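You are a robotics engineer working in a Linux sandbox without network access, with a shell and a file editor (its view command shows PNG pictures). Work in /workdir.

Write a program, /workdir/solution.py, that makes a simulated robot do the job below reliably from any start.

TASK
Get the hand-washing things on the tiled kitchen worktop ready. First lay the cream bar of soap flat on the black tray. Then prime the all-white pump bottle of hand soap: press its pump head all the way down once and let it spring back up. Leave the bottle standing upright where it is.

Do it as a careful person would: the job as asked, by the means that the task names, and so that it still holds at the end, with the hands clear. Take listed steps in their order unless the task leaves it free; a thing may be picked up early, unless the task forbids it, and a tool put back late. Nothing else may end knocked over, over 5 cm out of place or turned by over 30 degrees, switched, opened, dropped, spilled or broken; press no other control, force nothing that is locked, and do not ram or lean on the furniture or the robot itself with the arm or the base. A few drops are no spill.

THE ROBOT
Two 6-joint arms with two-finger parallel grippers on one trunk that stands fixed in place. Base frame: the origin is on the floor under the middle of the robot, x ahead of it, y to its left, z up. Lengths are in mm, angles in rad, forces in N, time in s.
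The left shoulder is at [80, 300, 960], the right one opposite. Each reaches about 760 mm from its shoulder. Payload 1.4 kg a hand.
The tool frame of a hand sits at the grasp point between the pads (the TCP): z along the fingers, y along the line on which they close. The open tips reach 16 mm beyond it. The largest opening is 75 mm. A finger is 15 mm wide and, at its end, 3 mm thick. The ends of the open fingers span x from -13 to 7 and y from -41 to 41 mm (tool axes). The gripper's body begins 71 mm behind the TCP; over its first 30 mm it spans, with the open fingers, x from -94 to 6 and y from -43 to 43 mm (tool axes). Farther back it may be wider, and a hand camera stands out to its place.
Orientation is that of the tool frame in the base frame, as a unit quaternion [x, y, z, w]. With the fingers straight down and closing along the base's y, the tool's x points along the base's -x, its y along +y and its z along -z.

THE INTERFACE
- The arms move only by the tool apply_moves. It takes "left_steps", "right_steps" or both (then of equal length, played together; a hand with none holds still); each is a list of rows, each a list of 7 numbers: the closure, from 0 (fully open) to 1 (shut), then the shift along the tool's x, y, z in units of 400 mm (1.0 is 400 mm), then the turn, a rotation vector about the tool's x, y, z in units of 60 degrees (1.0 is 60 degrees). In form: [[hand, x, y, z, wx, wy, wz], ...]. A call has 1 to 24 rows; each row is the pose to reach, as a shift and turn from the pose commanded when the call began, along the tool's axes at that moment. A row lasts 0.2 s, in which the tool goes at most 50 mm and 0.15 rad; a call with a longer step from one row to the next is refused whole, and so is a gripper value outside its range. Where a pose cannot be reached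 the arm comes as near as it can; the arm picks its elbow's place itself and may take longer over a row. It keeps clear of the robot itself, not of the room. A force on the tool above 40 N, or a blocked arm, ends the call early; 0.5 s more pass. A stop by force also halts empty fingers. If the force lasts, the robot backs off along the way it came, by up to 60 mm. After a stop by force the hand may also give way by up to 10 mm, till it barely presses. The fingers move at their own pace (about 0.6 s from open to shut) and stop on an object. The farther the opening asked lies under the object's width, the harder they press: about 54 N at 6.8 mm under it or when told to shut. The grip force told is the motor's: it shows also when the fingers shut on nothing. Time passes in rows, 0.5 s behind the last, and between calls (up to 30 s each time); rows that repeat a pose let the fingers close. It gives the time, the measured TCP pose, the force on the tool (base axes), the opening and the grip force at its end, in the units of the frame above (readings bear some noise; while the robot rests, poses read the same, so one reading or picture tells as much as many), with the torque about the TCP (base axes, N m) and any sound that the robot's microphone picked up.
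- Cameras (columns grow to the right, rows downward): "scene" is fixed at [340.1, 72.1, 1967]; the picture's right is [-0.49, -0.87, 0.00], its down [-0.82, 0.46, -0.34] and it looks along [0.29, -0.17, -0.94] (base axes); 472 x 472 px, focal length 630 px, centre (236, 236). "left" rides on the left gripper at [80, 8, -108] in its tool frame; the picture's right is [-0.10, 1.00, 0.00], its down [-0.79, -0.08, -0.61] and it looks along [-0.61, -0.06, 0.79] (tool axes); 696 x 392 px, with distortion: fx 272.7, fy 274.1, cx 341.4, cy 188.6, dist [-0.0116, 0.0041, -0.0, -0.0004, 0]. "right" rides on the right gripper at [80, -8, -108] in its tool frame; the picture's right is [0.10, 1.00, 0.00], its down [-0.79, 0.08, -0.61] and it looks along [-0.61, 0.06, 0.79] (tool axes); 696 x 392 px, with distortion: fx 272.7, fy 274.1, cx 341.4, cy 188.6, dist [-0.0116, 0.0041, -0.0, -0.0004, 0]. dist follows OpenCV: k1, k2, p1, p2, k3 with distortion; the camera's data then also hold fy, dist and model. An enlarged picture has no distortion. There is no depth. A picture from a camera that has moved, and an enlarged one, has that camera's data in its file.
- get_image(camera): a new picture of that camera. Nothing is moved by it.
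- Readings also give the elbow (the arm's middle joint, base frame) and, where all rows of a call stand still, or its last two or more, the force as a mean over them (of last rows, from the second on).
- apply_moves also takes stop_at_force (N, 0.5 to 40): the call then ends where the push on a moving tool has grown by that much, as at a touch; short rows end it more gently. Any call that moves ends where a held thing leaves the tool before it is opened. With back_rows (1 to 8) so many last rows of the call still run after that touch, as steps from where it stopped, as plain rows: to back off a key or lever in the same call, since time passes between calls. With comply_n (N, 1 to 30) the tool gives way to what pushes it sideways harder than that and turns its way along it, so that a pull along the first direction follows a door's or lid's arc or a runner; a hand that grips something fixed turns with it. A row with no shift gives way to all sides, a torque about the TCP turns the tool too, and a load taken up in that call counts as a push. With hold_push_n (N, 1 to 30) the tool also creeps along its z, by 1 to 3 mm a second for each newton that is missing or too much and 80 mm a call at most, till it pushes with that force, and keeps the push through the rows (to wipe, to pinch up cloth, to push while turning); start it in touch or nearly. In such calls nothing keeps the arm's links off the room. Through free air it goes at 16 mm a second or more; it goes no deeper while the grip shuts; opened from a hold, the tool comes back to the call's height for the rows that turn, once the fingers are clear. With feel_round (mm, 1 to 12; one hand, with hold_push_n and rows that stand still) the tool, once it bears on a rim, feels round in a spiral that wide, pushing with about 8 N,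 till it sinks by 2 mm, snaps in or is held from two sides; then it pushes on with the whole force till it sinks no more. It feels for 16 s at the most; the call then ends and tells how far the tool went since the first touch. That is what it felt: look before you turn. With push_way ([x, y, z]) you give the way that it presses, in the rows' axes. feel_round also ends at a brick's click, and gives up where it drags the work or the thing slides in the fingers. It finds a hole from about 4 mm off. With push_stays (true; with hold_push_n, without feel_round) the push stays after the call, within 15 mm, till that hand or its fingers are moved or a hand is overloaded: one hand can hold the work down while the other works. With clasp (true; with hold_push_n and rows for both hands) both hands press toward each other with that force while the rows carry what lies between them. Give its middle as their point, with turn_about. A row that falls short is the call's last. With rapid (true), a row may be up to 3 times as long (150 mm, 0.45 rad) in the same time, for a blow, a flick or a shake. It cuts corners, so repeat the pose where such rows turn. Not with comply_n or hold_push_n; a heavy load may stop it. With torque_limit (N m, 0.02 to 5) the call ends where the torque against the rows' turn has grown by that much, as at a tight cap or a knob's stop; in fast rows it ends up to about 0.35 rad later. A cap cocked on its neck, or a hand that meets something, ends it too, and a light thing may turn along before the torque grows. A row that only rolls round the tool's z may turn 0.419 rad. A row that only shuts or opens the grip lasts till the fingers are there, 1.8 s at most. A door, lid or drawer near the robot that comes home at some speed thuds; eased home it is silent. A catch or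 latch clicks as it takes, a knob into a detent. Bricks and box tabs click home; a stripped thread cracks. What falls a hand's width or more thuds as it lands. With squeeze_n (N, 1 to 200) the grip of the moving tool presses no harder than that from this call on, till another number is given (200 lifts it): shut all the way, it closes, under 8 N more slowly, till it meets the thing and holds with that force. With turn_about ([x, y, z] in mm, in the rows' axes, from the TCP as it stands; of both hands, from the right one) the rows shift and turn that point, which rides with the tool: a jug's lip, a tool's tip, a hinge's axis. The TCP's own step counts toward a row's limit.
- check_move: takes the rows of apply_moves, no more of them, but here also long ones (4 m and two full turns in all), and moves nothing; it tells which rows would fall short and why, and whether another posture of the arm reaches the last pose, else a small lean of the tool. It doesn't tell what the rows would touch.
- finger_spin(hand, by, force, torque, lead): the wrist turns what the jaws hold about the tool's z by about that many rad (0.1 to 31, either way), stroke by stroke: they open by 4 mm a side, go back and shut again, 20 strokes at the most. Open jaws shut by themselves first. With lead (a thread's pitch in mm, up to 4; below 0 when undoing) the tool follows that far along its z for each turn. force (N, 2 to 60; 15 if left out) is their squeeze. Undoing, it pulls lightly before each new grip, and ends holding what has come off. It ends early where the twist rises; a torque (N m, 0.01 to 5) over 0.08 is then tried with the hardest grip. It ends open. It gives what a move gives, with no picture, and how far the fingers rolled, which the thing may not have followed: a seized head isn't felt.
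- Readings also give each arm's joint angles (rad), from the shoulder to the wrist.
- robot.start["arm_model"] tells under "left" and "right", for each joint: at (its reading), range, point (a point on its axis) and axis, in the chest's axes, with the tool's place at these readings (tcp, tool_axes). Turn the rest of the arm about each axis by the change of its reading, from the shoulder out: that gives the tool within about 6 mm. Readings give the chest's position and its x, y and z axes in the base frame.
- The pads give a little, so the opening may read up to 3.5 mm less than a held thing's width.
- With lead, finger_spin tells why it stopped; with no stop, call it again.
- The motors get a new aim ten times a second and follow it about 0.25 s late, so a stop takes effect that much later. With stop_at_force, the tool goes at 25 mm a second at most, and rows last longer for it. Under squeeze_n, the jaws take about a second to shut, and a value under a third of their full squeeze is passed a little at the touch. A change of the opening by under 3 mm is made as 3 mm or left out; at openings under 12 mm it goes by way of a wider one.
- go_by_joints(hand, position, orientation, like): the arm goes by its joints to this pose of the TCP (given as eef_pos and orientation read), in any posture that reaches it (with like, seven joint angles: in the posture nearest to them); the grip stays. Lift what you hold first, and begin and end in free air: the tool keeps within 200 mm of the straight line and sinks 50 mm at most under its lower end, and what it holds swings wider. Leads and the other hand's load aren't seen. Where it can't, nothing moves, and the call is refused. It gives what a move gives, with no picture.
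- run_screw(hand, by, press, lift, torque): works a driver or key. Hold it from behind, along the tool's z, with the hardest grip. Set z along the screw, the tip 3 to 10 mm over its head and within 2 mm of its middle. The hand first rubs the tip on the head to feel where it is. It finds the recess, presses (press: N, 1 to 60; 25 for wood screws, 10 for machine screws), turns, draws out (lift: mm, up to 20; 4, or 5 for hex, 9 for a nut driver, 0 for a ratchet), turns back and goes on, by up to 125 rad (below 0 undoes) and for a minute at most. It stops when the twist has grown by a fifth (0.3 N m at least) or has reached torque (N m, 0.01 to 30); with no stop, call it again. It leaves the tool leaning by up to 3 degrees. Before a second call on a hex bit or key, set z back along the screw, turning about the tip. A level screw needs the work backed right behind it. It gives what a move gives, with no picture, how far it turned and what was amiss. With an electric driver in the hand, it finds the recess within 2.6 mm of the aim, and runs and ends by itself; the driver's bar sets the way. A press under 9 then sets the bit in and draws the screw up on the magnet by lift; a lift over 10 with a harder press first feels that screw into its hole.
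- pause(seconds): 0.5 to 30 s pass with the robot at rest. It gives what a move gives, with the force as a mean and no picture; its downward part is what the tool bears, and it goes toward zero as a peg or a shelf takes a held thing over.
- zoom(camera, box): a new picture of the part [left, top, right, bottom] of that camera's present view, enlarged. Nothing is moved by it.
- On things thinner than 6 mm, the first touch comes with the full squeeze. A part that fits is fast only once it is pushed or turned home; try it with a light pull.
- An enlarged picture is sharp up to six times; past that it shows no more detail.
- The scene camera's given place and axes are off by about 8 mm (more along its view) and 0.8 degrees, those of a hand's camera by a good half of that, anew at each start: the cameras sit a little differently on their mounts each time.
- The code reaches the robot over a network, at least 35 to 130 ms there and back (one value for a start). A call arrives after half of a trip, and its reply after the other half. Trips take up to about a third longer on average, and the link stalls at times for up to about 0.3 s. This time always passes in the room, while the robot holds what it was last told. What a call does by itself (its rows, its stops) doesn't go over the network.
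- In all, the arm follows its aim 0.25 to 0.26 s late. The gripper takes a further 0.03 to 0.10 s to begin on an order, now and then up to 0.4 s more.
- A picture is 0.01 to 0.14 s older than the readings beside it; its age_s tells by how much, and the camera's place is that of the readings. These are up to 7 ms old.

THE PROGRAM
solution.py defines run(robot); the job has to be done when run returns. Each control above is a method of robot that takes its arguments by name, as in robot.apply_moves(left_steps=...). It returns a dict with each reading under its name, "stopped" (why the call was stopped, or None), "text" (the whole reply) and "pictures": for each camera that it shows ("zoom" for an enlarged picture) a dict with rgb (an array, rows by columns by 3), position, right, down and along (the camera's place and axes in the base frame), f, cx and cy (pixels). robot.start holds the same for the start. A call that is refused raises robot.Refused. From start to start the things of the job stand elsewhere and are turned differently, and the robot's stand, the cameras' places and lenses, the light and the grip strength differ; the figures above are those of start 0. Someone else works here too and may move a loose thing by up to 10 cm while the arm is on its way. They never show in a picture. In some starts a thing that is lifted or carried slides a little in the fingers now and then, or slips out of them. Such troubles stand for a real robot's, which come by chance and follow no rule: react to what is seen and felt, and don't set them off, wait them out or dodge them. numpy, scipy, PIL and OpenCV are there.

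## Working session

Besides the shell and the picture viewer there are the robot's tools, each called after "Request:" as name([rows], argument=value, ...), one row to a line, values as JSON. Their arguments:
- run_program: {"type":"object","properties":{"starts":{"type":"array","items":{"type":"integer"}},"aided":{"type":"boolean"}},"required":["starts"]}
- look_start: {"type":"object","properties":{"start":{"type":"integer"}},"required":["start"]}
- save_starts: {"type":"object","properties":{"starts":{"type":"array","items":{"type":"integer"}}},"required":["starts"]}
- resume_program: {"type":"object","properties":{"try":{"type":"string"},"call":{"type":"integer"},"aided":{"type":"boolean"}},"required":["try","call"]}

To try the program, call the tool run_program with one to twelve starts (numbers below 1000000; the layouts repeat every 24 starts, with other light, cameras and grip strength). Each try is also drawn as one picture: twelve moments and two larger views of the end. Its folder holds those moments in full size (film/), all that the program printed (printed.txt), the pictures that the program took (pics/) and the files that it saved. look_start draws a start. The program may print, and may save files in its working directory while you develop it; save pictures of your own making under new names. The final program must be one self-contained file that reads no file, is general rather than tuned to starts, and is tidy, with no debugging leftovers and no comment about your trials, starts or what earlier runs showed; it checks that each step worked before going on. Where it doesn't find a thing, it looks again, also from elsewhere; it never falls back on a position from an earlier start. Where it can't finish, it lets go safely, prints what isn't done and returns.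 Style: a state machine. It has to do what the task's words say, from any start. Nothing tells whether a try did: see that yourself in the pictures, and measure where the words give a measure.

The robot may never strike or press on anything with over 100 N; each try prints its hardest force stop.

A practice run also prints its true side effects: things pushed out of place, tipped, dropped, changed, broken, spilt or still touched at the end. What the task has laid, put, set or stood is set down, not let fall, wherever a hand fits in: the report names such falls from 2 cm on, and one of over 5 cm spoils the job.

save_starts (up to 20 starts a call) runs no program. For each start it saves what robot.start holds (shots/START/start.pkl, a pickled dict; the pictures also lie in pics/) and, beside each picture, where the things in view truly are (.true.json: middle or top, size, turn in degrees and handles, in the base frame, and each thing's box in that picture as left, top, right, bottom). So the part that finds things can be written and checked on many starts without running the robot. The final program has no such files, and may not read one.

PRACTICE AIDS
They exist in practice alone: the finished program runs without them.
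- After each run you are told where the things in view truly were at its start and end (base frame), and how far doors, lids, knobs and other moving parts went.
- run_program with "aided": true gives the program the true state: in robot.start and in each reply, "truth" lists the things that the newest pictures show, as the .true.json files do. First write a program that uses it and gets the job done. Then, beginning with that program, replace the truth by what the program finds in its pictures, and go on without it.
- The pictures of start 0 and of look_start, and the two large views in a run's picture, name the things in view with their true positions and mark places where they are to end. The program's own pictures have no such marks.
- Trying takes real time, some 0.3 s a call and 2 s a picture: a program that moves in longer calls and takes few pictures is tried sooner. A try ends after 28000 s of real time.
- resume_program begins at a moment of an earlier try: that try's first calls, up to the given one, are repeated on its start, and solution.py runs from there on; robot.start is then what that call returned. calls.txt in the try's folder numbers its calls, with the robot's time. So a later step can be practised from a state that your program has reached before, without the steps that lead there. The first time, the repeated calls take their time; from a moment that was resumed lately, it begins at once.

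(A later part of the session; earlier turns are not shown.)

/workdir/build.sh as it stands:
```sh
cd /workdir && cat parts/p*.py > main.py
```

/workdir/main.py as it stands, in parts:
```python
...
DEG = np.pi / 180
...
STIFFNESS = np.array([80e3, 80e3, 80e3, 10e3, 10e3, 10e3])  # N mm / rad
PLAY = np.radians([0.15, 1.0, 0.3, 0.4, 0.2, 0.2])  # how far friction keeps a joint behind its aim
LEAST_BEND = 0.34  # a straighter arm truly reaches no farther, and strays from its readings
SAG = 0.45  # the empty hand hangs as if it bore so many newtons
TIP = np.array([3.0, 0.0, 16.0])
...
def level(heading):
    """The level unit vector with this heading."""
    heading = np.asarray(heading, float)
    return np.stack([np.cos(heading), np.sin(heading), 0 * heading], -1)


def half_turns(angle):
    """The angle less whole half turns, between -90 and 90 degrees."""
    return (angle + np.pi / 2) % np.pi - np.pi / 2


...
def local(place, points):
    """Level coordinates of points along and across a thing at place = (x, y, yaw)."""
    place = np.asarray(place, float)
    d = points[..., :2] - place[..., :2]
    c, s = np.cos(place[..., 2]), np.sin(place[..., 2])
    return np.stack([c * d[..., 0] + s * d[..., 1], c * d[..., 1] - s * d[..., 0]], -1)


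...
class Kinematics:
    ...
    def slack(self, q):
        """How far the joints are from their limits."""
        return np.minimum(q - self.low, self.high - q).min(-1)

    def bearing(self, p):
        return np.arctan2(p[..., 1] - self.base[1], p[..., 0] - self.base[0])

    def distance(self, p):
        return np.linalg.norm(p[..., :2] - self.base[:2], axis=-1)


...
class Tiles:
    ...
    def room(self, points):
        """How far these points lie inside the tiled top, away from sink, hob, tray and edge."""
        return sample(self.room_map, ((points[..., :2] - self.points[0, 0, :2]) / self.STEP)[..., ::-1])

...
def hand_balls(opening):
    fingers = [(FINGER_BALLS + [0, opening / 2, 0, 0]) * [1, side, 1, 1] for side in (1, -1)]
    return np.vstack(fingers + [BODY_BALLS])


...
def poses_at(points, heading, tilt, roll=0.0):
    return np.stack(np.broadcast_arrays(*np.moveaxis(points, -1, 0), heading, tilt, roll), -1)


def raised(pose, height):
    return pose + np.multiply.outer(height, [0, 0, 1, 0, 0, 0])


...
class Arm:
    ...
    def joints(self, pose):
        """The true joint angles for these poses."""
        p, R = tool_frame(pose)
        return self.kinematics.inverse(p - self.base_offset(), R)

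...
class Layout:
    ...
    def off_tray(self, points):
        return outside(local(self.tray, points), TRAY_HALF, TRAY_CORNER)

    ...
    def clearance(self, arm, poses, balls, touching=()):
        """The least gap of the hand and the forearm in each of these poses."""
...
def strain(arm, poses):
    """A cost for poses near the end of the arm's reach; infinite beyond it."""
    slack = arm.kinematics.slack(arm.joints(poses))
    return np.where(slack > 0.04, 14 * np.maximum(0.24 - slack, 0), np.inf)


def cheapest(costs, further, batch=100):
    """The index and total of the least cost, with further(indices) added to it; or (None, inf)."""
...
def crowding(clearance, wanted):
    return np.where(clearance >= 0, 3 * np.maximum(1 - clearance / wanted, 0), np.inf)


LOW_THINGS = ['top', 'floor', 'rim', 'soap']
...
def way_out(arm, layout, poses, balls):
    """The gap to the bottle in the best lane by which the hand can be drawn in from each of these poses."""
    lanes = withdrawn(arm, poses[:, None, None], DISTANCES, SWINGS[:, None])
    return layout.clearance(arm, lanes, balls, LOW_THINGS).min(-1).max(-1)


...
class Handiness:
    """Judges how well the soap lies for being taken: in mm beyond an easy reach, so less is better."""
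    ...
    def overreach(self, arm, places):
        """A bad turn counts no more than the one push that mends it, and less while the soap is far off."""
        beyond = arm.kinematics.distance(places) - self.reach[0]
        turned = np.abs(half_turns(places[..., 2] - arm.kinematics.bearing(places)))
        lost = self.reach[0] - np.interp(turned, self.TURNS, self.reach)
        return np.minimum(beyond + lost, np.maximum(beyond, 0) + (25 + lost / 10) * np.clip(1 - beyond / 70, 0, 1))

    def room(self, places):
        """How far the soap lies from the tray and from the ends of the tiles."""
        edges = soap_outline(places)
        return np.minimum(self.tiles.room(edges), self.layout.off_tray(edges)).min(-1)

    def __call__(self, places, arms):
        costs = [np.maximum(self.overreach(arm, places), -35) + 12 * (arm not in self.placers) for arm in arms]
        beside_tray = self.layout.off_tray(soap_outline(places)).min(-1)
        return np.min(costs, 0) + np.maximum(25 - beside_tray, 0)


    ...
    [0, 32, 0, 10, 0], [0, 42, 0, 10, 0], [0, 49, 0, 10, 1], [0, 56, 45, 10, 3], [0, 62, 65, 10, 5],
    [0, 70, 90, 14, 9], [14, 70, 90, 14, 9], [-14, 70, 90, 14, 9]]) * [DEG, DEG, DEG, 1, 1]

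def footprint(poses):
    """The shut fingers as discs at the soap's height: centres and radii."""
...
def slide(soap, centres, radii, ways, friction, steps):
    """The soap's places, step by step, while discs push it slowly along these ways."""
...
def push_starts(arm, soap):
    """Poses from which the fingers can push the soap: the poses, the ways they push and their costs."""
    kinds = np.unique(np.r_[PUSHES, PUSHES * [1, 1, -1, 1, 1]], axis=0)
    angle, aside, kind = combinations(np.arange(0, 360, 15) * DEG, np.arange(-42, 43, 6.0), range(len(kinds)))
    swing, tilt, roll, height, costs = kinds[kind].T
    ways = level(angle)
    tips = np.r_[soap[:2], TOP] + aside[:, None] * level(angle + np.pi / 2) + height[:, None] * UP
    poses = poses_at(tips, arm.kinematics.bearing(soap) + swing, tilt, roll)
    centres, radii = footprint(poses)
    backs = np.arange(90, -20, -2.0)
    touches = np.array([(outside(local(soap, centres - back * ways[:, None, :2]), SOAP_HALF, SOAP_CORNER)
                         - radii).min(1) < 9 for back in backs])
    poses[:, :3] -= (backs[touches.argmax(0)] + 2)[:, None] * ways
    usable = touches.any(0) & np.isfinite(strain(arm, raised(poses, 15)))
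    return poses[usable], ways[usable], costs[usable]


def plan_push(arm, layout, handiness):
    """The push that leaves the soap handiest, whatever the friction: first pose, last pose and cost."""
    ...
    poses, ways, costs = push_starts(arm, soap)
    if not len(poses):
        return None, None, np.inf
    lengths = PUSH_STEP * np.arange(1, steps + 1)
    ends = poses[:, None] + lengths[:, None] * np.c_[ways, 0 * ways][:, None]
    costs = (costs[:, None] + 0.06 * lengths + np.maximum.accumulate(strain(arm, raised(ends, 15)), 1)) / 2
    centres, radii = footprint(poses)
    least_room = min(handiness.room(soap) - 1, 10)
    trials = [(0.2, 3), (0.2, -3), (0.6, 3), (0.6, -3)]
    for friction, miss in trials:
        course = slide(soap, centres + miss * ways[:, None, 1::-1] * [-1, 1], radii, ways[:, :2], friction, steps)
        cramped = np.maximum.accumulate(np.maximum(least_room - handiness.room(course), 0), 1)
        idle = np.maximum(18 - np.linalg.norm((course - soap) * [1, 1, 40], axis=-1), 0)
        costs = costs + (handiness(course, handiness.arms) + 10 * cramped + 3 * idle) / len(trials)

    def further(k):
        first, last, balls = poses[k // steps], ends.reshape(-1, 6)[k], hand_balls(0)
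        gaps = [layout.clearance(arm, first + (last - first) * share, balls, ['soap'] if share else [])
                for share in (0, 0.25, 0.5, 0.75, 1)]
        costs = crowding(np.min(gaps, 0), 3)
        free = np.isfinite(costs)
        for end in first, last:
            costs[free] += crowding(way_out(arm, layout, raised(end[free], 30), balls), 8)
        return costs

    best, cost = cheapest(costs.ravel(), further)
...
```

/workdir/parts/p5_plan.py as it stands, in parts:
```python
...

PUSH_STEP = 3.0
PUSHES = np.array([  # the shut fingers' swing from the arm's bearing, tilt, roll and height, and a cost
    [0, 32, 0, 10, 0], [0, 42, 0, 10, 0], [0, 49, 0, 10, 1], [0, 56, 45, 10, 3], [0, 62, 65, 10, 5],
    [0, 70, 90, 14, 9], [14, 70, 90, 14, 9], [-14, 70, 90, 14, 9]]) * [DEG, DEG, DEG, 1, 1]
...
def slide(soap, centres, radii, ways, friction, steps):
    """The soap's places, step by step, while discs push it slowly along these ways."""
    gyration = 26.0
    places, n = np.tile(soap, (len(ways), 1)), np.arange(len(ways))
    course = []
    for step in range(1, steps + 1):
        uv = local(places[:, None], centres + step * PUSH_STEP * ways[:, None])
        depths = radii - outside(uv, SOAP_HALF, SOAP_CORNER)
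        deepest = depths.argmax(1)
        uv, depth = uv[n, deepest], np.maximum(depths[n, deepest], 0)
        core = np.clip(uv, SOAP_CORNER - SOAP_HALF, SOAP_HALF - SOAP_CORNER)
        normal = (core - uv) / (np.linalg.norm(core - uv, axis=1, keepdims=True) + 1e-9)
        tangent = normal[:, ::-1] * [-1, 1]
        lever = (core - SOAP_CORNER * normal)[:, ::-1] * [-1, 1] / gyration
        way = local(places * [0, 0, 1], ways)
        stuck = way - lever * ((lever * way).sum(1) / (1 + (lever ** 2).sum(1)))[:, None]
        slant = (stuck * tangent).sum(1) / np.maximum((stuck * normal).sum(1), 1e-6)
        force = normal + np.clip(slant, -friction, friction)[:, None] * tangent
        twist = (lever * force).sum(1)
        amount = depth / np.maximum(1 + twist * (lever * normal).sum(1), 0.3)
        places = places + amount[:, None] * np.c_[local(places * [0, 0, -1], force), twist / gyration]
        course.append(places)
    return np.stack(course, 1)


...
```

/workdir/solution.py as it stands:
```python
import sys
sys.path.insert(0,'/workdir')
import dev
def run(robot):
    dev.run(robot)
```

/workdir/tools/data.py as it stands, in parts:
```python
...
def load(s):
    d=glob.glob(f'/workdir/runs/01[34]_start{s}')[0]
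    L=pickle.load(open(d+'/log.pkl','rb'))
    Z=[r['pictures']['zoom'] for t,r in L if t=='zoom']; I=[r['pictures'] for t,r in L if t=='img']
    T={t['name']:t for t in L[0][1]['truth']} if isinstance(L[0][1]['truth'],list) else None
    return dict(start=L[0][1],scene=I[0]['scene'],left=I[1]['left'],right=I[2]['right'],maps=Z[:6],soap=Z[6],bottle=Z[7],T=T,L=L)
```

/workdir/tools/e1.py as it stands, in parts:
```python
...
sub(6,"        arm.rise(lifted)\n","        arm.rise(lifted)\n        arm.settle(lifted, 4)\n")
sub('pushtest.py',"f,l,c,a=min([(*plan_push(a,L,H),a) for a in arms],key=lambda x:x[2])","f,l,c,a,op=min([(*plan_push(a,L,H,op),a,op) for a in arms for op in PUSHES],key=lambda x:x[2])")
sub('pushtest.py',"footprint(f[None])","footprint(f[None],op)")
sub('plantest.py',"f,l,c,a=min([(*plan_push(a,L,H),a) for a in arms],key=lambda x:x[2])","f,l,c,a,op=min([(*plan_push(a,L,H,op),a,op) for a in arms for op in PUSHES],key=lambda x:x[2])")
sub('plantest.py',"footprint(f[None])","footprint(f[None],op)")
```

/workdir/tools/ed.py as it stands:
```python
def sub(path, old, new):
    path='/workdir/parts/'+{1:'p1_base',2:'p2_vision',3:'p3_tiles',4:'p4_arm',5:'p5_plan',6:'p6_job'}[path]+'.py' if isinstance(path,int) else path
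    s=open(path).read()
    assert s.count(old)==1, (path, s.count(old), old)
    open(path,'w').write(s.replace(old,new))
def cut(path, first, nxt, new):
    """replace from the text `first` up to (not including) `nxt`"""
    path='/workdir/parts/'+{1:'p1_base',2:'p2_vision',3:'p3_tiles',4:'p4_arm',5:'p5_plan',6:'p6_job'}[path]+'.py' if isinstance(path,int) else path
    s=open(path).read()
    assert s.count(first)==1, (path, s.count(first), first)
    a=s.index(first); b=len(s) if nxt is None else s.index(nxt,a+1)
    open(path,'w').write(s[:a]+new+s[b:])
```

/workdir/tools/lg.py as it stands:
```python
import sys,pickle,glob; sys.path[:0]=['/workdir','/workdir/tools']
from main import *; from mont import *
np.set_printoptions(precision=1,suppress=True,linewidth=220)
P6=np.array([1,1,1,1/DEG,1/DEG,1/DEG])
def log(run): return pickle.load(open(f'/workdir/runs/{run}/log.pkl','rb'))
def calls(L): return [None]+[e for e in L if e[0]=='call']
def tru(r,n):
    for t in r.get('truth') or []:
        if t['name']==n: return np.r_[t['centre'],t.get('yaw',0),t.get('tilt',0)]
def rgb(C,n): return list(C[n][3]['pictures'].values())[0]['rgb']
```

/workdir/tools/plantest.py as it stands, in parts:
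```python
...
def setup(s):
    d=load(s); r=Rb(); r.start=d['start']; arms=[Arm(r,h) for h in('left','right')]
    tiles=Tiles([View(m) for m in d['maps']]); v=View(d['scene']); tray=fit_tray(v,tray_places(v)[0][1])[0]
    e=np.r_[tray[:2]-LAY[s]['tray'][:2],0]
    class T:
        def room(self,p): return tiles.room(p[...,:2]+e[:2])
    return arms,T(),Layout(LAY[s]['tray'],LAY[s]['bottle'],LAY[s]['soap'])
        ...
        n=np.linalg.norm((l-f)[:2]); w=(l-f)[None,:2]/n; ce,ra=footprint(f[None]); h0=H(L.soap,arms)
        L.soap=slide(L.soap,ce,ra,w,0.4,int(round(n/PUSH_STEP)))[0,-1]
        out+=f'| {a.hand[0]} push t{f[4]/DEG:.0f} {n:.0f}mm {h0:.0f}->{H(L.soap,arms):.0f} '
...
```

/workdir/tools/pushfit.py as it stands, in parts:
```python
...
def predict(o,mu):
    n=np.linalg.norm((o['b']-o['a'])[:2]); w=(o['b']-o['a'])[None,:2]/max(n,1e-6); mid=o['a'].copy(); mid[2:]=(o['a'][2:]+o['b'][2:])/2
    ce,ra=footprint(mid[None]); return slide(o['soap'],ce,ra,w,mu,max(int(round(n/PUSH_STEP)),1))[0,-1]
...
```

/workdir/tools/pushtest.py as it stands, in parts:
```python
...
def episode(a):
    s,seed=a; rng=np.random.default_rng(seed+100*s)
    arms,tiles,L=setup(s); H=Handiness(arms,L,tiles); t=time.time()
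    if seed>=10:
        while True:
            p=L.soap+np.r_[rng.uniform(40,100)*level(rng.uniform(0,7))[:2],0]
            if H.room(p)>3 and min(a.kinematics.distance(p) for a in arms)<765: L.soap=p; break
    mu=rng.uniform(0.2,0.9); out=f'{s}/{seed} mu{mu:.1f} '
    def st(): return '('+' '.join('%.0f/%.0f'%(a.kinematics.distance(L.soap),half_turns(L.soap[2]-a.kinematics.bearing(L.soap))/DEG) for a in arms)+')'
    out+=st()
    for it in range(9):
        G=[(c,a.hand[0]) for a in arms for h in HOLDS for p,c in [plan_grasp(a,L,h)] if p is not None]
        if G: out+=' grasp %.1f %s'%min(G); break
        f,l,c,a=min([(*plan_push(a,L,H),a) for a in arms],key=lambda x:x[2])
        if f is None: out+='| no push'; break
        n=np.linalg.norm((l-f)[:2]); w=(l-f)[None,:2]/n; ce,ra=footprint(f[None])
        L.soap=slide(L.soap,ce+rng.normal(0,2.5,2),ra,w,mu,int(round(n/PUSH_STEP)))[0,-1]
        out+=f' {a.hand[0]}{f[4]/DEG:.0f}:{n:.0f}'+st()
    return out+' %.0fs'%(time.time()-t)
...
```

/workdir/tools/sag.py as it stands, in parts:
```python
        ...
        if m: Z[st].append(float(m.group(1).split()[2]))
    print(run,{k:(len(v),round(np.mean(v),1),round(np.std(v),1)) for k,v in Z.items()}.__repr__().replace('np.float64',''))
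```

```bash
cd /workdir/tools && cat > e_.py <<'EOF'
from ed import *
sub(1,"np.radians([0.15, 1.0, 0.3, 0.4, 0.2, 0.2])","np.radians([0.22, 0.87, 0.5, 0.37, 0.2, 0.22])")
sub(1,"SAG = 0.45","SAG = 0.1")
sub(5,"    gyration = 26.0\n","")
sub(5,"PUSH_STEP = 3.0\n","PUSH_STEP = 3.0\nGYRATION = 26.0  # the lever of the friction under the sliding soap\n")
s=open('/workdir/parts/p5_plan.py').read().replace('gyration','GYRATION'); open('/workdir/parts/p5_plan.py','w').write(s)
EOF
python3 e_.py; cd ..; sh build.sh; cd tools; cat > a_.py <<'EOF'
from pushfit import *
D=[o for o in pickle.load(open('pushset.pkl','rb')) if o['r']<765 and o['id'] not in('39_23:85','39_8:97')]; S=np.array([1,1,1/DEG]); np.set_printoptions(precision=0)
for corner in (10,4):
  main.SOAP_CORNER=corner
  for g in (35,45,60,80,110):
    main.GYRATION=g; out=[]
    for mu in (0.2,0.4,0.6,0.9):
        E=np.array([(predict(o,mu)-o['after'])*S for o in D]); out.append('%.1f/%.1f'%(np.sqrt((E[:,:2]**2).sum(1).mean()),np.sqrt((E[:,2]**2).mean())))
    print(corner,g,out)
EOF
python3 a_.py
```

```text
10 35 ['10.4/15.0', '9.5/18.5', '9.9/21.9', '10.1/23.7']
10 45 ['10.7/8.5', '11.4/12.0', '12.7/14.0', '13.3/16.1']
10 60 ['11.9/6.4', '14.0/8.1', '16.1/9.0', '17.2/10.2']
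10 80 ['13.1/8.1', '16.8/8.5', '17.9/8.5', '20.1/8.8']
10 110 ['13.4/10.2', '18.2/10.1', '19.8/10.0', '22.4/10.0']
4 35 ['14.3/15.4', '10.6/17.4', '10.7/20.0', '10.5/22.6']
4 45 ['12.0/10.3', '12.4/11.6', '13.3/13.1', '13.9/14.4']
4 60 ['15.0/7.8', '15.0/8.1', '15.6/8.5', '17.7/9.2']
4 80 ['17.4/8.5', '17.3/8.3', '18.0/8.3', '20.5/8.5']
4 110 ['19.0/10.2', '19.0/10.1', '19.8/10.0', '22.5/9.9']
```

```bash
cd /workdir/tools && cat > a_.py <<'EOF'
from pushfit import *
D=[o for o in pickle.load(open('pushset.pkl','rb')) if o['r']<765 and o['id'] not in('39_23:85','39_8:97')]; S=np.array([1,1,1/DEG]); np.set_printoptions(precision=0)
main.GYRATION=45
for o in D:
    w=(o['b']-o['a'])[:2]; ce,ra=footprint(o['a'][None]); tip=local(o['soap'],o['a'][None,:3])[0]; wl=local(o['soap']*[0,0,1],w[None])[0]; d=o['after']-o['soap']
    f=lambda d: np.r_[local(o['soap']*[0,0,1],d[None,:2])[0],d[2]/DEG]
    print(o['id'].ljust(9),o['first'][4:]/DEG,'tip',tip,'way',wl,'head %.0f'%(half_turns(o['a'][3]-o['soap'][2])/DEG),'real',f(d),'model',f(predict(o,0.25)-o['soap']))
EOF
python3 a_.py | tr -s ' ' | sed 's/\.\([] ]\)/\1/g'
```

```text
37_2:42 [49 0] tip [56 -4] way [-53 -17] head -68 real [-44 -10 -2] model [-41 -6 -10]
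37_6:48 [ 62 -65] tip [ -7 -55] way [24 99] head 36 real [ 3 70 24] model [-5 63 33]
39_12:40 [49 0] tip [ 38 -48] way [-31 54] head 89 real [-25 30 16] model [-14 36 14]
39_13:42 [49 0] tip [-32 -45] way [31 65] head -59 real [ 31 36 -32] model [ 22 46 -21]
39_14:34 [ 70 -90] tip [ 53 -24] way [-60 48] head -82 real [-44 0 11] model [-44 5 17]
39_14:56 [62 65] tip [-53 3] way [51 21] head 79 real [ 29 -5 -15] model [ 33 3 -18]
39_14:80 [62 65] tip [-51 -3] way [28 23] head -83 real [13 1 -8] model [16 3 -9]
39_14:98 [70 90] tip [72 -2] way [-58 -41] head -85 real [-42 -31 -5] model [-44 -7 -14]
39_14:116 [62 65] tip [-49 -7] way [25 18] head -73 real [14 1 -5] model [15 3 -6]
39_14:138 [ 70 -90] tip [63 2] way [-29 3] head -53 real [-14 -5 5] model [-14 -2 5]
39_14:163 [62 65] tip [-50 7] way [29 8] head -75 real [15 -1 -6] model [17 0 -8]
39_14:183 [ 70 -90] tip [-54 -19] way [28 25] head -51 real [16 -0 -2] model [16 3 -7]
39_14:202 [ 70 -90] tip [56 16] way [-27 -8] head -47 real [-17 -10 1] model [-14 -8 -0]
39_14:222 [ 70 -90] tip [-61 -18] way [32 30] head -65 real [11 -1 -9] model [15 2 -8]
39_14:245 [ 70 -90] tip [44 30] way [-14 -22] head -40 real [-14 -13 -5] model [-11 -11 -5]
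39_14:263 [ 70 -90] tip [-53 -19] way [28 27] head -51 real [15 0 -3] model [16 3 -8]
39_14:284 [ 70 -90] tip [-51 -20] way [27 27] head -47 real [17 -0 -1] model [17 3 -7]
39_20:32 [ 56 -45] tip [ 10 -60] way [-6 84] head -83 real [-7 48 4] model [-9 56 12]
39_20:50 [49 0] tip [ 25 -48] way [-14 59] head -88 real [-15 38 16] model [-14 39 14]
39_23:60 [70 90] tip [-41 -55] way [54 91] head -79 real [51 18 0] model [ 51 27 -12]
39_23:103 [ 70 -90] tip [ 51 -40] way [-76 76] head -89 real [-63 18 7] model [-60 11 14]
39_23:120 [62 65] tip [ 48 -52] way [-64 81] head 78 real [-51 49 12] model [-58 46 24]
39_23:137 [56 45] tip [-17 -53] way [-1 71] head -60 real [ 10 38 -28] model [ 8 39 -28]
39_6:52 [62 65] tip [ -3 -68] way [ 23 100] head 36 real [ 0 49 28] model [-5 55 32]
39_8:42 [ 70 -90] tip [ 45 -42] way [-76 72] head 81 real [-74 19 1] model [-73 43 21]
39_8:73 [ 70 -90] tip [ 39 -52] way [-54 88] head 74 real [-58 23 2] model [-55 48 32]
```

```bash
cd /workdir/tools && cat > e_.py <<'EOF'
from ed import *
sub(5,"GYRATION = 26.0","GYRATION = 45.0")
sub(5,"[(0.2, 3), (0.2, -3), (0.6, 3), (0.6, -3)]","[(0.15, 3), (0.15, -3), (0.45, 3), (0.45, -3)]")
sub('pushtest.py',"rng.uniform(0.2,0.9)","rng.uniform(0.15,0.45)")
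sub('plantest.py',"ra,w,0.4,","ra,w,0.25,")
EOF
python3 e_.py; cd ..; sh build.sh; cd tools;  time python3 pushtest.py "[(9,0),(14,0),(14,1),(8,0),(8,1),(6,0),(12,0),(20,0),(23,0),(13,0)]"
```

```text
9/0 mu0.2 (775/86 765/40) l70:45(780/-82 747/52) r70:30(797/88 757/42) r70:30(814/85 768/40) r70:12(814/85 768/40) r70:12(815/85 768/40) r70:12(815/85 768/40) r70:12(815/85 768/40) r70:12(816/84 769/40) r70:3(816/84 769/40) 38s
14/0 mu0.3 (730/84 815/39) l70:72(719/-82 769/51) l62:60(714/78 789/31) l62:33(714/73 807/28) l70:99(700/-79 757/53) l62:108(680/73 805/26) l62:78(671/65 807/18) l56:108(647/52 728/0) l56:78(623/15 742/-36) grasp 0.5 l 49s
14/1 mu0.4 (730/84 815/39) l70:72(715/-79 764/53) l62:30(719/-81 781/52) l62:57(712/75 800/28) l62:72(697/-77 748/54) l56:33(708/-74 769/58) l62:105(690/67 811/21) l62:60(667/45 805/-2) l70:108(642/33 730/-19) grasp 3.9 l 47s
8/0 mu0.3 (721/-84 851/52) l70:108(692/-59 772/73) l62:108(651/-13 691/-66) grasp 2.1 l 10s
8/1 mu0.2 (721/-84 851/52) l70:108(719/-69 802/65) l70:108(703/-38 746/-87) l62:93(677/-2 684/-54) grasp 5.5 l 15s
6/0 mu0.2 (672/-37 675/-90) l56:87(637/-6 609/-64) grasp 1.4 l 13s
12/0 mu0.3 (587/-88 740/40) l56:102(538/-56 652/64) grasp 0.0 l 11s
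20/0 mu0.3 (646/84 782/36) l56:108(593/-53 704/72) grasp 2.7 l 8s
23/0 mu0.4 (606/79 705/26) l49:72(568/46 698/-10) grasp 0.5 l 12s
13/0 mu0.4 (641/58 704/5) l56:78(612/18 719/-35) grasp 0.5 l 12s
real	2m1.554s
user	3m40.019s
sys	0m12.123s
```

```bash
cd /workdir/tools && cat > e_.py <<'EOF'
from ed import *
sub(5,'''        return np.minimum(beyond + lost, np.maximum(beyond, 0) + (25 + lost / 10) * np.clip(1 - beyond / 70, 0, 1))

''','''        return np.minimum(beyond + lost, np.maximum(beyond, 0) + (25 + lost / 10) * np.clip(1 - beyond / 70, 0, 1))

    def hindrance(self, arm, places):
        """How much the tray is in the way of the hand, which lies low on the arm's side of the soap."""
        hand = places - 110 * level(arm.kinematics.bearing(places))
        return np.clip(70 - self.layout.off_tray(hand), 0, 60) * np.clip(self.overreach(arm, places) / 80, 0.2, 1)

''')
sub(5,'''        costs = [np.maximum(self.overreach(arm, places), -35) + 12 * (arm not in self.placers) for arm in arms]
''','''        costs = [np.maximum(self.overreach(arm, places), -35) + self.hindrance(arm, places)
                 + 12 * (arm not in self.placers) for arm in arms]
''')
sub(5,"[0, 70, 90, 14, 9], [14, 70, 90, 14, 9], [-14, 70, 90, 14, 9]])","[0, 70, 90, 14, 7], [14, 72, 90, 16, 7], [-14, 72, 90, 16, 7]])")
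sub(5,"np.arange(0, 360, 15) * DEG, np.arange(-42, 43, 6.0)","np.arange(0, 360, 10) * DEG, np.arange(-42, 43, 3.0)")
EOF
python3 e_.py; cd ..; sh build.sh; cd tools;  time python3 pushtest.py "[(9,0),(9,1),(9,2),(14,0)]"
```

```text
9/0 mu0.2 (775/86 765/40) l72:39(777/75 780/30) l72:39(781/66 798/21) l72:39(786/57 812/13) l72:36(794/49 829/6) l72:39(807/40 850/-3) l72:39(810/39 853/-4) l72:27(813/40 855/-2) l72:21(815/40 856/-2) l72:21(819/38 861/-4) 54s
9/1 mu0.4 (775/86 765/40) l72:39(773/72 777/27) l72:33(773/66 795/21) l72:36(776/59 814/14) l72:33(778/55 830/12) l72:33(781/52 846/9) l72:33(785/47 865/5) l72:33(793/42 883/0) l72:39(799/54 880/13) l72:36(808/39 900/-2) 67s
9/2 mu0.2 (775/86 765/40) l72:39(776/73 781/28) l72:36(780/63 799/19) l72:39(785/55 813/11) l72:39(791/49 824/5) l72:39(800/40 840/-3) l72:36(809/53 838/10) l72:21(813/53 842/10) l72:18(814/53 842/11) l72:18(814/53 842/11) 54s
14/0 mu0.3 (730/84 815/39) l70:75(718/-82 769/51) l62:66(713/72 795/25) l62:72(703/58 835/13) l62:108(672/51 751/2) l62:108(628/8 775/-41) grasp 0.5 l 85s
real	2m36.615s
user	4m6.220s
sys	0m16.433s
```

```bash
cd /workdir/tools && cat > far9.py <<'EOF'
from plantest import *
import main
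arms,tiles,L=setup(9); a=arms[1]; res=[]
for sw in (-21,-14,-7,0,7):
  for t,r,h in [(70,90,14),(72,90,16),(68,80,14),(66,70,14),(70,100,17),(66,100,14),(62,110,14)]:
    main.PUSHES=np.array([[sw,t,r,h,0]])*[DEG,DEG,DEG,1,1]
    P,W,_=push_starts(a,L.soap)
    if not len(P): continue
    ce,ra=footprint(P); C=np.array([slide(L.soap,ce+m*W[:,None,1::-1]*[-1,1],ra,W[:,:2],0.25,20)[:,-1] for m in(-2,2)])
    d=np.min([k.kinematics.distance(C) for k in arms],0).max(0); b=hand_balls(0)
    low=L.clearance(a,P,b,['bottle','pump']); bot=L.clearance(a,P,b,LOW_THINGS)+10
    ok=(d<755)&(low>=0)&(bot>-12)
    if ok.any():
        k=np.flatnonzero(ok)[np.argmax(bot[ok])]; print(sw,t,r,h,'n',ok.sum(),'bottle gap %.1f low %.1f -> d %.0f'%(bot[k],low[k],d[k]),P[k]*P6,'way %.0f'%np.degrees(np.arctan2(W[k,1],W[k,0])),'best d %.0f'%d[ok].min())
EOF
python3 far9.py
```

```text
-21 68 80 14 n 10 bottle gap 6.9 low 4.0 -> d 753 [788. -67. 894.   1.  68.  80.] way 100 best d 749
-21 66 70 14 n 1 bottle gap 3.3 low 4.2 -> d 753 [775. -67. 894.   1.  66.  70.] way 100 best d 753
```

```bash
cd /workdir/tools && sed -i 's/for sw in (-21,-14,-7,0,7)/for sw in (-42,-35,-28,-21,-14)/; s/ok=(d<755)/ok=(d<760)/' far9.py && cat >> far9.py <<'EOF'
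for sw in (-35,-28,-21,-14,0,14,28):
  out=[]
  for t,r,h in [(70,90,14),(72,90,16),(68,80,14),(62,65,10)]:
    d=np.arange(600,820,1.0); b=a.kinematics.bearing(L.soap)
    P=poses_at(a.kinematics.base*[1,1,0]+d[:,None]*level(b)+(TOP+h)*UP,b+sw*DEG,t*DEG,r*DEG); k=np.flatnonzero(np.isfinite(strain(a,raised(P,15))))[-1]
    out.append('%d/%d: %.0f (%.1f)'%(t,r,d[k],L.clearance(a,P[k],hand_balls(0),['soap','rim','floor','bottle','pump'])))
  print(sw,out)
EOF
python3 far9.py
```

```text
-28 66 70 14 n 1 bottle gap 13.6 low 5.6 -> d 757 [772. -67. 894.  -6.  66.  70.] way 90 best d 757
-21 68 80 14 n 17 bottle gap 8.0 low 4.4 -> d 758 [787. -65. 894.   1.  68.  80.] way 90 best d 749
-21 66 70 14 n 3 bottle gap 3.3 low 4.2 -> d 753 [775. -67. 894.   1.  66.  70.] way 100 best d 753
-35 ['70/90: 755 (3.6)', '72/90: 759 (2.1)', '68/80: 748 (8.4)', '62/65: 725 (6.6)']
-28 ['70/90: 765 (3.6)', '72/90: 768 (2.1)', '68/80: 757 (8.4)', '62/65: 734 (6.6)']
-21 ['70/90: 770 (3.6)', '72/90: 773 (2.1)', '68/80: 762 (8.4)', '62/65: 740 (6.6)']
-14 ['70/90: 772 (3.6)', '72/90: 775 (2.1)', '68/80: 764 (8.4)', '62/65: 742 (6.6)']
0 ['70/90: 764 (3.6)', '72/90: 767 (2.1)', '68/80: 756 (8.4)', '62/65: 735 (6.6)']
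14 ['70/90: 742 (3.6)', '72/90: 745 (2.1)', '68/80: 735 (8.4)', '62/65: 715 (6.6)']
28 ['70/90: 708 (3.6)', '72/90: 711 (2.1)', '68/80: 701 (8.4)', '62/65: 683 (6.6)']
```

```bash
cd /workdir/tools && cat > e_.py <<'EOF'
from ed import *
sub(5,"[0, 70, 90, 14, 7], [14, 72, 90, 16, 7], [-14, 72, 90, 16, 7]])","[0, 70, 90, 14, 7], [-14, 72, 90, 16, 7], [-21, 68, 80, 14, 7]])")
sub(5,"PUSHES * [1, 1, -1, 1, 1]","PUSHES * [-1, 1, -1, 1, 1]")
sub(5,'''    usable = touches.any(0) & np.isfinite(strain(arm, raised(poses, 15)))
''','''    usable = np.flatnonzero(touches.any(0) & np.isfinite(strain(arm, raised(poses, 15))))
    usable = np.random.default_rng(0).permutation(usable)[:2500]
''')
sub(5,'''        gaps = [layout.clearance(arm, first + (last - first) * share, balls, ['soap'] if share else [])
                for share in (0, 0.25, 0.5, 0.75, 1)]
        costs = crowding(np.min(gaps, 0), 3)
        free = np.isfinite(costs)
        for end in first, last:
            costs[free] += crowding(way_out(arm, layout, raised(end[free], 30), balls), 8)
        return costs
''','''        gaps = [layout.clearance(arm, first + (last - first) * share, balls, ['bottle'] + ['soap'] * (share > 0))
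                for share in (0, 0.25, 0.5, 0.75, 1)]
        costs = crowding(np.min(gaps, 0), 3)
        free = np.isfinite(costs)
        for end in first[free], last[free]:
            costs[free] += 2 * crowding(way_out(arm, layout, end, balls) + 5, 13)
        return costs
''')
EOF
python3 e_.py; cd ..; sh build.sh; cd tools; sed -i 's/for it in range(9):/for it in range(13):/' pushtest.py;  time python3 pushtest.py "[(9,0),(9,1),(9,2),(14,0)]"
```

```text
9/0 mu0.2 (775/86 765/40) l72:39(777/75 780/30) r70:42(781/64 798/19) l72:39(787/55 812/11) l72:39(796/46 830/3) l72:36(810/35 851/-7) l72:39(811/35 851/-7) l72:39(813/34 854/-8) l72:24(816/35 855/-7) l72:18(819/34 859/-7) l72:3(819/34 859/-7) l72:3(819/34 859/-7) l72:3(819/34 859/-7) l72:3(819/34 859/-7) 69s
9/1 mu0.4 (775/86 765/40) l72:39(773/72 777/27) r70:42(775/60 796/15) l72:33(776/56 815/12) l72:33(778/52 831/9) l72:33(781/49 848/6) l72:33(785/44 866/2) l72:33(794/40 884/-2) l72:36(799/51 881/10) l72:36(809/37 901/-4) l72:33(814/30 909/-10) l72:30(814/31 909/-10) l72:30(814/31 909/-10) l72:30(816/32 910/-8) 80s
9/2 mu0.2 (775/86 765/40) l72:39(776/73 781/28) r70:42(780/62 799/17) l72:39(785/54 813/10) l72:39(791/48 824/4) l72:36(801/37 841/-5) l72:39(810/52 838/9) l72:33(812/52 840/9) l72:18(814/52 842/9) l72:18(814/52 842/9) l72:18(814/52 842/10) l72:18(814/52 842/10) l72:18(814/52 842/10) l72:18(814/52 842/10) 67s
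14/0 mu0.3 (730/84 815/39) l70:75(719/-80 770/53) l62:72(717/72 807/26) l70:84(702/-81 757/50) l62:108(680/77 809/30) l62:57(655/59 804/12) l56:108(615/48 711/-6) grasp 4.1 l 52s
real	2m19.841s
user	4m20.443s
sys	0m10.488s
```

```bash
cd /workdir/tools && cat > a_.py <<'EOF'
from plantest import *
import main
arms,tiles,L=setup(9); H=Handiness(arms,L,tiles); print('H0',H(L.soap,arms)); b=hand_balls(0)
for a in arms:
    f,l,c=plan_push(a,L,H); print(a.hand,f*P6,l[:2],'%.1f'%c)
a=arms[1]; P,W,_=push_starts(a,L.soap); ce,ra=footprint(P)
C=np.array([slide(L.soap,ce+m*W[:,None,1::-1]*[-1,1],ra,W[:,:2],0.25,36) for m in(-3,0,3)])
h=H(C,arms); hm=h.mean(0); k=hm.argmin(1); best=hm.min(1)
low=L.clearance(a,P,b,['bottle']); wo=way_out(a,L,P,b); bot=L.clearance(a,P,b,LOW_THINGS)
ok=np.flatnonzero((low>=0)&(bot>-8))
for i in ok[np.argsort(best[ok])][:6]:
    print(P[i]*P6,'way %.0f len %d'%(np.degrees(np.arctan2(W[i,1],W[i,0])),3*k[i]+3),h[:,i,k[i]],'low %.1f bot %.1f lane %.1f'%(low[i],bot[i],wo[i]),[x.kinematics.distance(C[1,i,k[i]]).round() for x in arms],C[1,i,k[i]]*D)
EOF
python3 a_.py | sed 's/np.float64//g'
```

```text
H0 123.0672357931279
left [745. -59. 896. -38.  72.  90.] [745. -20.] 129.5
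right [753. -60. 894.   1.  68.  80.] [734.  46.] 131.3
[786. -66. 894.   1.  68.  80.] way 120 len 108 [79. 79. 80.] low 4.6 bot -3.4 lane 13.0 [(729.0), (781.0)] [ 750.   66. -153.]
[782. -66. 894.   1.  68.  80.] way 110 len 108 [81. 79. 80.] low 4.5 bot -5.0 lane 14.0 [(729.0), (790.0)] [ 754.   77. -142.]
[785. -67. 894.   1.  68.  80.] way 110 len 108 [81. 81. 80.] low 3.9 bot -4.3 lane 12.3 [(732.0), (792.0)] [ 757.   75. -144.]
[778. -66. 894.   1.  68.  80.] way 100 len 108 [85. 82. 83.] low 4.0 bot -6.4 lane 14.6 [(733.0), (797.0)] [ 760.   81. -133.]
[781. -66. 894.   1.  68.  80.] way 100 len 108 [85. 85. 82.] low 4.6 bot -5.1 lane 14.2 [(737.0), (801.0)] [ 764.   82. -135.]
[788. -67. 894.   1.  68.  80.] way 100 len 108 [85. 81. 85.] low 4.0 bot -3.1 lane 11.8 [(733.0), (797.0)] [ 760.   82. -128.]
```

```bash
cd /workdir/tools && cat >> a_.py <<'EOF'
i=ok[np.argsort(best[ok])][0]; w=np.r_[W[i],0,0,0]
E=P[i]+np.arange(0,109,18)[:,None]*w
print('strain',strain(a,raised(E,15)),'slack',a.kinematics.slack(a.joints(raised(E,15))).round(2).tolist()); print('gaps',L.clearance(a,E,b,['bottle','soap']),'lane',way_out(a,L,E,b))
for fr,m in [(0.15, 3), (0.15, -3), (0.45, 3), (0.45, -3)]:
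    c=slide(L.soap,ce[i:i+1]+m*W[i:i+1,None,1::-1]*[-1,1],ra[i:i+1],W[i:i+1,:2],fr,36)[0,5::6]; print(H(c,arms),H.room(c))
EOF
python3 a_.py | tail -6
```

```text
strain [2. 2. 1. 0. 0. 0. 0.] slack [0.07, 0.13, 0.17, 0.2, 0.23, 0.24, 0.25]
gaps [ 5. -4.  1.  6.  3.  8.  8.] lane [ 13.  28.  44.  60.  76.  91. 105.]
[120. 109.  99.  90.  85.  86.] [ 59.  72.  85. 100. 115. 114.]
[118. 111. 100.  91.  83.  79.] [ 62.  75.  89. 103. 115. 103.]
[120. 109.  99.  90.  82.  78.] [ 59.  72.  85. 100. 115. 110.]
[118. 108.  99.  91.  84.  79.] [ 62.  75.  88. 102. 117. 110.]
```

```bash
cd /workdir/tools && cat > a_.py <<'EOF'
from plantest import *
import main
arms,tiles,L=setup(9); H=Handiness(arms,L,tiles); a=arms[1]
for kind in [(-21,68,84,14),(-21,67,80,16),(-21,66,78,14),(-24,67,82,15),(-21,68,86,14),(-18,66,80,14),(-24,68,84,15)]:
    main.PUSHES=np.array([[*kind,7]])*[DEG,DEG,DEG,1,1]
    f,l,c=plan_push(a,L,H); print(kind,f*P6,l[:2],'%.1f'%c,'bottle %.1f'%L.clearance(a,f,hand_balls(0),LOW_THINGS))
EOF
python3 a_.py
```

```text
(-21, 68, 84, 14) [723. -31. 894.   1.  68.  84.] [753. -31.] 143.5 bottle 28.8
(-21, 67, 80, 16) [782. -66. 896.   1.  67.  80.] [728.  28.] 103.8 bottle -4.5
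(-21, 66, 78, 14) [779. -67. 894.   1.  66.  78.] [755.  -2.] 107.3 bottle -6.6
(-24, 67, 82, 15) [776. -66. 895.  -2.  67.  82.] [742.  27.] 109.3 bottle -0.5
(-21, 68, 86, 14) [723. -31. 894.   1.  68.  86.] [753. -31.] 143.5 bottle 29.7
(-18, 66, 80, 14) [782. -66. 894.   4.  66.  80.] [745.  -1.] 106.0 bottle -6.4
(-24, 68, 84, 15) [724. -36. 895.  -2.  68.  84.] [757. -30.] 142.2 bottle 28.9
```

```bash
cd /workdir/tools && cat > e_.py <<'EOF'
from ed import *
sub(5,"[-21, 68, 80, 14, 7]]","[-22, 67, 81, 16, 7]]")
cut(5,"        gaps = [layout.clearance(arm, first + (last - first) * share","        return costs\n\n    best, cost = cheapest(costs.ravel()",'''        way = first + np.multiply.outer(np.linspace(0, 1, 7), last - first)
        low = np.minimum(layout.clearance(arm, first, balls, ['bottle']),
                         layout.clearance(arm, way, balls, ['bottle', 'soap']).min(0))
        costs = crowding(low, 3) + 3 * crowding(layout.clearance(arm, way, balls, LOW_THINGS).min(0) + 5, 12)
        free = np.isfinite(costs)
        for end in first[free], last[free]:
            costs[free] += crowding(way_out(arm, layout, raised(end, 30), balls), 8)
''')
EOF
python3 e_.py; cd ..; sh build.sh; cd tools;  time python3 pushtest.py "[(9,0),(9,1),(9,2),(8,0)]"
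```

```text
9/0 mu0.2 (775/86 765/40) l72:39(777/75 780/30) l72:39(781/66 798/21) l72:39(786/57 812/13) l72:36(794/49 829/6) l72:39(807/40 850/-3) l72:39(810/39 853/-4) l72:27(813/40 855/-2) l72:21(815/40 856/-2) l72:21(819/38 861/-4) l72:3(819/38 861/-4) l72:3(819/38 861/-4) l72:3(819/38 861/-4) l72:3(819/38 861/-4) 57s
9/1 mu0.4 (775/86 765/40) l72:39(773/72 777/27) r67:36(774/60 796/15) l72:33(776/56 815/12) l72:33(778/53 831/9) l72:33(781/49 848/6) l72:33(785/45 866/3) l72:33(794/40 884/-2) l72:42(800/52 881/11) l72:36(809/38 901/-3) l72:30(813/32 907/-8) l72:27(813/32 907/-8) l72:27(813/32 907/-8) l72:27(815/34 908/-7) 64s
9/2 mu0.2 (775/86 765/40) l72:39(776/73 781/28) r67:39(779/64 799/19) l72:39(784/55 813/11) l72:39(791/49 824/6) l72:39(800/41 840/-2) l72:39(810/54 838/12) l72:30(810/54 838/12) l72:30(812/54 840/12) l72:15(812/54 840/12) l72:15(813/54 841/12) l72:15(814/55 841/12) l72:15(814/55 841/12) l72:15(814/55 841/12) 55s
8/0 mu0.3 (721/-84 851/52) l70:108(703/-72 778/61) l62:108(666/-35 694/-87) grasp 9.7 l 12s
real	1m54.041s
user	3m4.867s
sys	0m6.381s
```

```bash
cd /workdir && ls -d runs/038*; ls runs/038_*/ | head -20; cat runs/038_*/solution.py 2>/dev/null | head -50; grep -hv "look\|watch\|settle\|grip" runs/038_*/trace.txt | cut -c1-200 | tail -24
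```

```text
runs/038_start14
runs/038_start8
runs/038_start9
runs/038_start14/:
calls.txt
film
film.png
log.pkl
pics
printed.txt
solution.py
trace.txt

runs/038_start8/:
calls.txt
film
film.png
log.pkl
pics
printed.txt
solution.py
trace.txt

import sys
sys.path.insert(0,'/workdir')
import dev,pickle,main
from main import *
def exp(robot):
    J=Job(robot); J.prepare(); J.survey(); J.calibrate(); J.survey()
    for tilt,roll,F,beyond in (72,85,2.5,0),(72,85,4,0),(72,85,8,0),(62,55,3,0),(52,0,3,0),(52,0,7,0):
        L=J.layout; arm=min(J.arms,key=lambda a:a.kinematics.distance(L.soap)); K=arm.kinematics; J.arm=arm
        b=K.bearing(L.soap); u=level(b); best=None
        for back in np.arange(-beyond,30,2.):
            for sg in(1,-1):
                pose=np.r_[L.soap[:2]-back*u[:2],TOP+SOAP_HEIGHT+2,b,tilt*DEG,sg*roll*DEG]
                if best is None and np.isfinite(strain(arm,raised(pose,10))) and L.clearance(arm,pose,hand_balls(0),['soap'])>0 and outside(local(L.soap,pose),SOAP_HALF,SOAP_CORNER)<-7: best=pose,back
        if best is None: dev.say('M',tilt,roll,F,'no pose'); continue
        pose,back=best; t0=dev.tr(robot,'bar of soap')
        arm.grip(1); J.approach(withdrawn(arm,raised(pose,25),K.distance(pose)-10,0)); ok=arm.look(J.tiles)[1]
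        arm.move(raised(pose,10),stride=8); arm.settle(raised(pose,10))
        r=arm.readings(pose); arm.follow([r+K.give(r,-2.0)],8); z=arm.pose()-pose; pose[2]+=z[2]; arm.picture()
        n=14; ps=pose-np.linspace(0,40,n+1)[1:,None]*np.r_[u,0,0,0]; ps=np.r_[[pose]*4,ps,[ps[-1]]*6]
        Fs=np.r_[np.linspace(2,F,5)[1:],[F]*n,F,F,np.linspace(F,2,5)[1:]]
        g=arm.readings(ps); st=arm.send(g+K.give(g,-Fs)); end=arm.pose()-pose; arm.picture()
        arm.rise(raised(arm.pose(),25)); J.retire(); J.survey(); t1=dev.tr(robot,'bar of soap')
        dev.say('M',tilt,roll,F,arm.hand,ok,'r %.0f back'%K.distance(pose),back,'touch',z[:3],'tip moved %.0f dz %.0f'%(-end[:3]@u,end[2]),'soap moved %.0f side %.0f yaw %.0f'%(-(t1-t0)[:3]@u,np.cross(u,(t1-t0)[:3])[2],(t1-t0)[3]),(st or '')[:20])
def run(robot):
    dev.run(robot,exp)
import sys
sys.path.insert(0,'/workdir')
import dev,pickle,main
from main import *
def exp(robot):
    J=Job(robot); J.prepare(); J.survey(); J.calibrate(); J.survey()
    for tilt,roll,F,beyond in (72,85,2.5,0),(72,85,4,0),(72,85,8,0),(62,55,3,0),(52,0,3,0),(52,0,7,0):
        L=J.layout; arm=min(J.arms,key=lambda a:a.kinematics.distance(L.soap)); K=arm.kinematics; J.arm=arm
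        b=K.bearing(L.soap); u=level(b); best=None
        for back in np.arange(-beyond,30,2.):
            for sg in(1,-1):
                pose=np.r_[L.soap[:2]-back*u[:2],TOP+SOAP_HEIGHT+2,b,tilt*DEG,sg*roll*DEG]
                if best is None and np.isfinite(strain(arm,raised(pose,10))) and L.clearance(arm,pose,hand_balls(0),['soap'])>0 and outside(local(L.soap,pose),SOAP_HALF,SOAP_CORNER)<-7: best=pose,back
        if best is None: dev.say('M',tilt,roll,F,'no pose'); continue
        pose,back=best; t0=dev.tr(robot,'bar of soap')
        arm.grip(1); J.approach(withdrawn(arm,raised(pose,25),K.distance(pose)-10,0)); ok=arm.look(J.tiles)[1]
        arm.move(raised(pose,10),stride=8); arm.settle(raised(pose,10))
        r=arm.readings(pose); arm.follow([r+K.give(r,-2.0)],8); z=arm.pose()-pose; pose[2]+=z[2]; arm.picture()
        n=14; ps=pose-np.linspace(0,40,n+1)[1:,None]*np.r_[u,0,0,0]; ps=np.r_[[pose]*4,ps,[ps[-1]]*6]
        Fs=np.r_[np.linspace(2,F,5)[1:],[F]*n,F,F,np.linspace(F,2,5)[1:]]
        g=arm.readings(ps); st=arm.send(g+K.give(g,-Fs)); end=arm.pose()-pose; arm.picture()
        arm.rise(raised(arm.pose(),25)); J.retire(); J.survey(); t1=dev.tr(robot,'bar of soap')
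        dev.say('M',tilt,roll,F,arm.hand,ok,'r %.0f back'%K.distance(pose),back,'touch',z[:3],'tip moved %.0f dz %.0f'%(-end[:3]@u,end[2]),'soap moved %.0f side %.0f yaw %.0f'%(-(t1-t0)[:3]@u,np.cross(u,(t1-t0)[:3])[2],(t1-t0)[3]),(st or '')[:20])
def run(robot):
    dev.run(robot,exp)
    24       [-0.  -0.  89.7] 0.91 0.65
    26       [-0.   0.  89.5] 0.91 0.65
    30       [-0.  -0.  -0.4] 0.91 0.65
    32       [ 0.   0.  -0.6] 0.91 0.65
    34       [-0.  -0.  89.6] 0.91 0.65
    36       [-0.  -0.  -0.3] 0.91 0.65
    38       [-0.  -0.  89.6] 0.91 0.65
> survey 42  
    46 found [770.9  -5.1  62.8] 0.6 1.0
   soap [770.9  -5.1  62.8] tray [ 647.1 -238.1   88.5] bottle [ 648.3 -190.    89.2] | true [ 769.  -13.  892. -118.    0.] [ 644. -248.  889.   88.    0.] [ 645. -198.  957.   -1.    0.] 6s
    50       [-0.1 -0.  89.7] 0.91 0.65
    52       [-0.  -0.  89.5] 0.91 0.65
    55       [26.3  8.1 45.7] 0.89 0.63
Traceback (most recent call last):
  File "/workdir/dev.py", line 69, in run
    try: (fn or main.run)(spy)
         ~~~~~~~~~~~~~~~~^^^^^
  File "solution.py", line 16, in exp
  File "/workdir/main.py", line 1706, in approach
    raise Trouble('the tray or the bottle has been moved')
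main.Trouble: the tray or the bottle has been moved
```

```bash
cd /workdir && for s in 8 14 9; do echo == $s; grep -h "^M\|   soap \[" runs/038_start$s/trace.txt | sed 's/tray.*| true/true/' | cut -c1-170; done; cd tools; cat > a_.py <<'EOF'
from lg import *
for s in (8,14):
    L=log(f'038_start{s}'); C=calls(L); prev=None
    for n in range(1,len(C)):
        t=[t for t in C[n][3].get('truth') or [] if t['name']=='bar of soap']
        if t and t[0]!=prev: prev=t[0]; print(s,n,t[0]['centre'],t[0]['yaw'],t[0]['tilt'],t[0]['foot_top_z'],t[0]['size'])
EOF
python3 a_.py
```

```text
== 8
   soap [751.1 163.5  86.4] true [769. 171. 892. -94.   0.] [ 623. -199.  890.  -55.    0.] [ 652. -240.  957. -145.    0.] 14s
   soap [751.1 163.5  86.5] true [769. 171. 892. -94.   0.] [ 623. -199.  890.  -55.    0.] [ 652. -240.  957. -145.    0.] 6s
   soap [749.6 163.9  86.6] true [767. 171. 892. -94.   0.] [ 623. -199.  890.  -55.    0.] [ 652. -240.  957. -145.    0.] 6s
M 72 85 2.5 left True r 704 back 0.0 touch [-2.  -0.4 -2.2] tip moved 43 dz -19 soap moved 2 side -0 yaw 0 
   soap [743.1 163.1  86.9] true [760. 172. 892. -94.   0.] [ 623. -199.  890.  -55.    0.] [ 652. -240.  957. -145.    0.] 6s
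M 72 85 4 left True r 703 back 0.0 touch [-1.4  0.8 -1.5] tip moved 44 dz -19 soap moved 7 side -0 yaw 0 
== 14
   soap [753.8 109.7  66.5] true [ 765.  109.  892. -111.    0.] [ 699. -100.  889.  -10.    0.] [ 748. -108.  957. -100.    0.] 13s
   soap [753.8 109.7  66.5] true [ 765.  109.  892. -111.    0.] [ 699. -100.  889.  -10.    0.] [ 748. -108.  957. -100.    0.] 6s
   soap [673.1 169.1  55.2] true [ 685.  168.  892. -125.    0.] [ 699. -100.  889.  -10.    0.] [ 748. -108.  957. -100.    0.] 6s
M 72 85 2.5 left True r 719 back 0.0 touch [-2.8 -0.  -3.7] tip moved 37 dz 2 soap moved 93 side 36 yaw -14 
   soap [671.3 169.   54.5] true [ 683.  169.  892. -125.    0.] [ 699. -100.  889.  -10.    0.] [ 748. -108.  957. -100.    0.] 6s
M 72 85 4 left True r 627 back 0.0 touch [-2.3  0.9 -3. ] tip moved 45 dz -19 soap moved 2 side 1 yaw 0 
   soap [669.9 169.1  52.8] true [ 681.  168.  892. -127.    0.] [ 699. -100.  889.  -10.    0.] [ 748. -108.  957. -100.    0.] 6s
M 72 85 8 left True r 625 back 0.0 touch [-2.   0.7 -2.9] tip moved 44 dz -17 soap moved 2 side -1 yaw -2 
   soap [665.1 166.6  53. ] true [ 678.  169.  892. -127.    0.] [ 699. -100.  889.  -10.    0.] [ 748. -108.  957. -100.    0.] 6s
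M 62 55 3 left True r 624 back 0.0 touch [-3.   2.3 -1. ] tip moved 47 dz -23 soap moved 3 side 0 yaw 0 
   soap [665.6 166.4  53.1] true [ 679.  168.  892. -127.    0.] [ 699. -100.  889.  -10.    0.] [ 748. -108.  957. -100.    0.] 6s
M 52 0 3 left True r 620 back 0.0 touch [-3.2  0.9 -1. ] tip moved 50 dz -23 soap moved -1 side -1 yaw 0 
   soap [666.8 167.3  53.3] true [ 679.  168.  892. -127.    0.] [ 699. -100.  889.  -10.    0.] [ 748. -108.  957. -100.    0.] 6s
M 52 0 7 left True r 620 back 0.0 touch [-2.  -0.4 -1.3] tip moved 47 dz -23 soap moved 0 side 0 yaw 0 
== 9
   soap [770.8  -5.1  62.8] true [ 769.  -13.  892. -118.    0.] [ 644. -248.  889.   88.    0.] [ 645. -198.  957.   -1.    0.] 12s
   soap [770.9  -5.1  62.8] true [ 769.  -13.  892. -118.    0.] [ 644. -248.  889.   88.    0.] [ 645. -198.  957.   -1.    0.] 6s
8 1 [769.0, 171.0, 892.0] -94.0 0 [880.0, 904.0] [75.0, 48.0, 24.0]
8 51 [767.0, 171.0, 892.0] -94.0 0 [880.0, 904.0] [75.0, 48.0, 24.0]
8 67 [760.0, 172.0, 892.0] -94.0 0 [880.0, 904.0] [75.0, 48.0, 24.0]
8 84 [730.0, 174.0, 904.0] -94.0 90 [880.0, 928.0] [75.0, 48.0, 24.0]
14 1 [765.0, 109.0, 892.0] -111.0 0 [880.0, 904.0] [75.0, 48.0, 24.0]
14 36 [713.0, 160.0, 892.0] -120.0 0 [880.0, 904.0] [75.0, 48.0, 24.0]
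14 43 [685.0, 169.0, 892.0] -125.0 0 [880.0, 904.0] [75.0, 48.0, 24.0]
14 45 [685.0, 168.0, 892.0] -125.0 0 [880.0, 904.0] [75.0, 48.0, 24.0]
14 59 [683.0, 169.0, 892.0] -125.0 0 [880.0, 904.0] [75.0, 48.0, 24.0]
14 75 [681.0, 168.0, 892.0] -127.0 0 [880.0, 904.0] [75.0, 48.0, 24.0]
14 91 [678.0, 169.0, 892.0] -127.0 0 [880.0, 904.0] [75.0, 48.0, 24.0]
14 107 [679.0, 168.0, 892.0] -127.0 0 [880.0, 904.0] [75.0, 48.0, 24.0]
```

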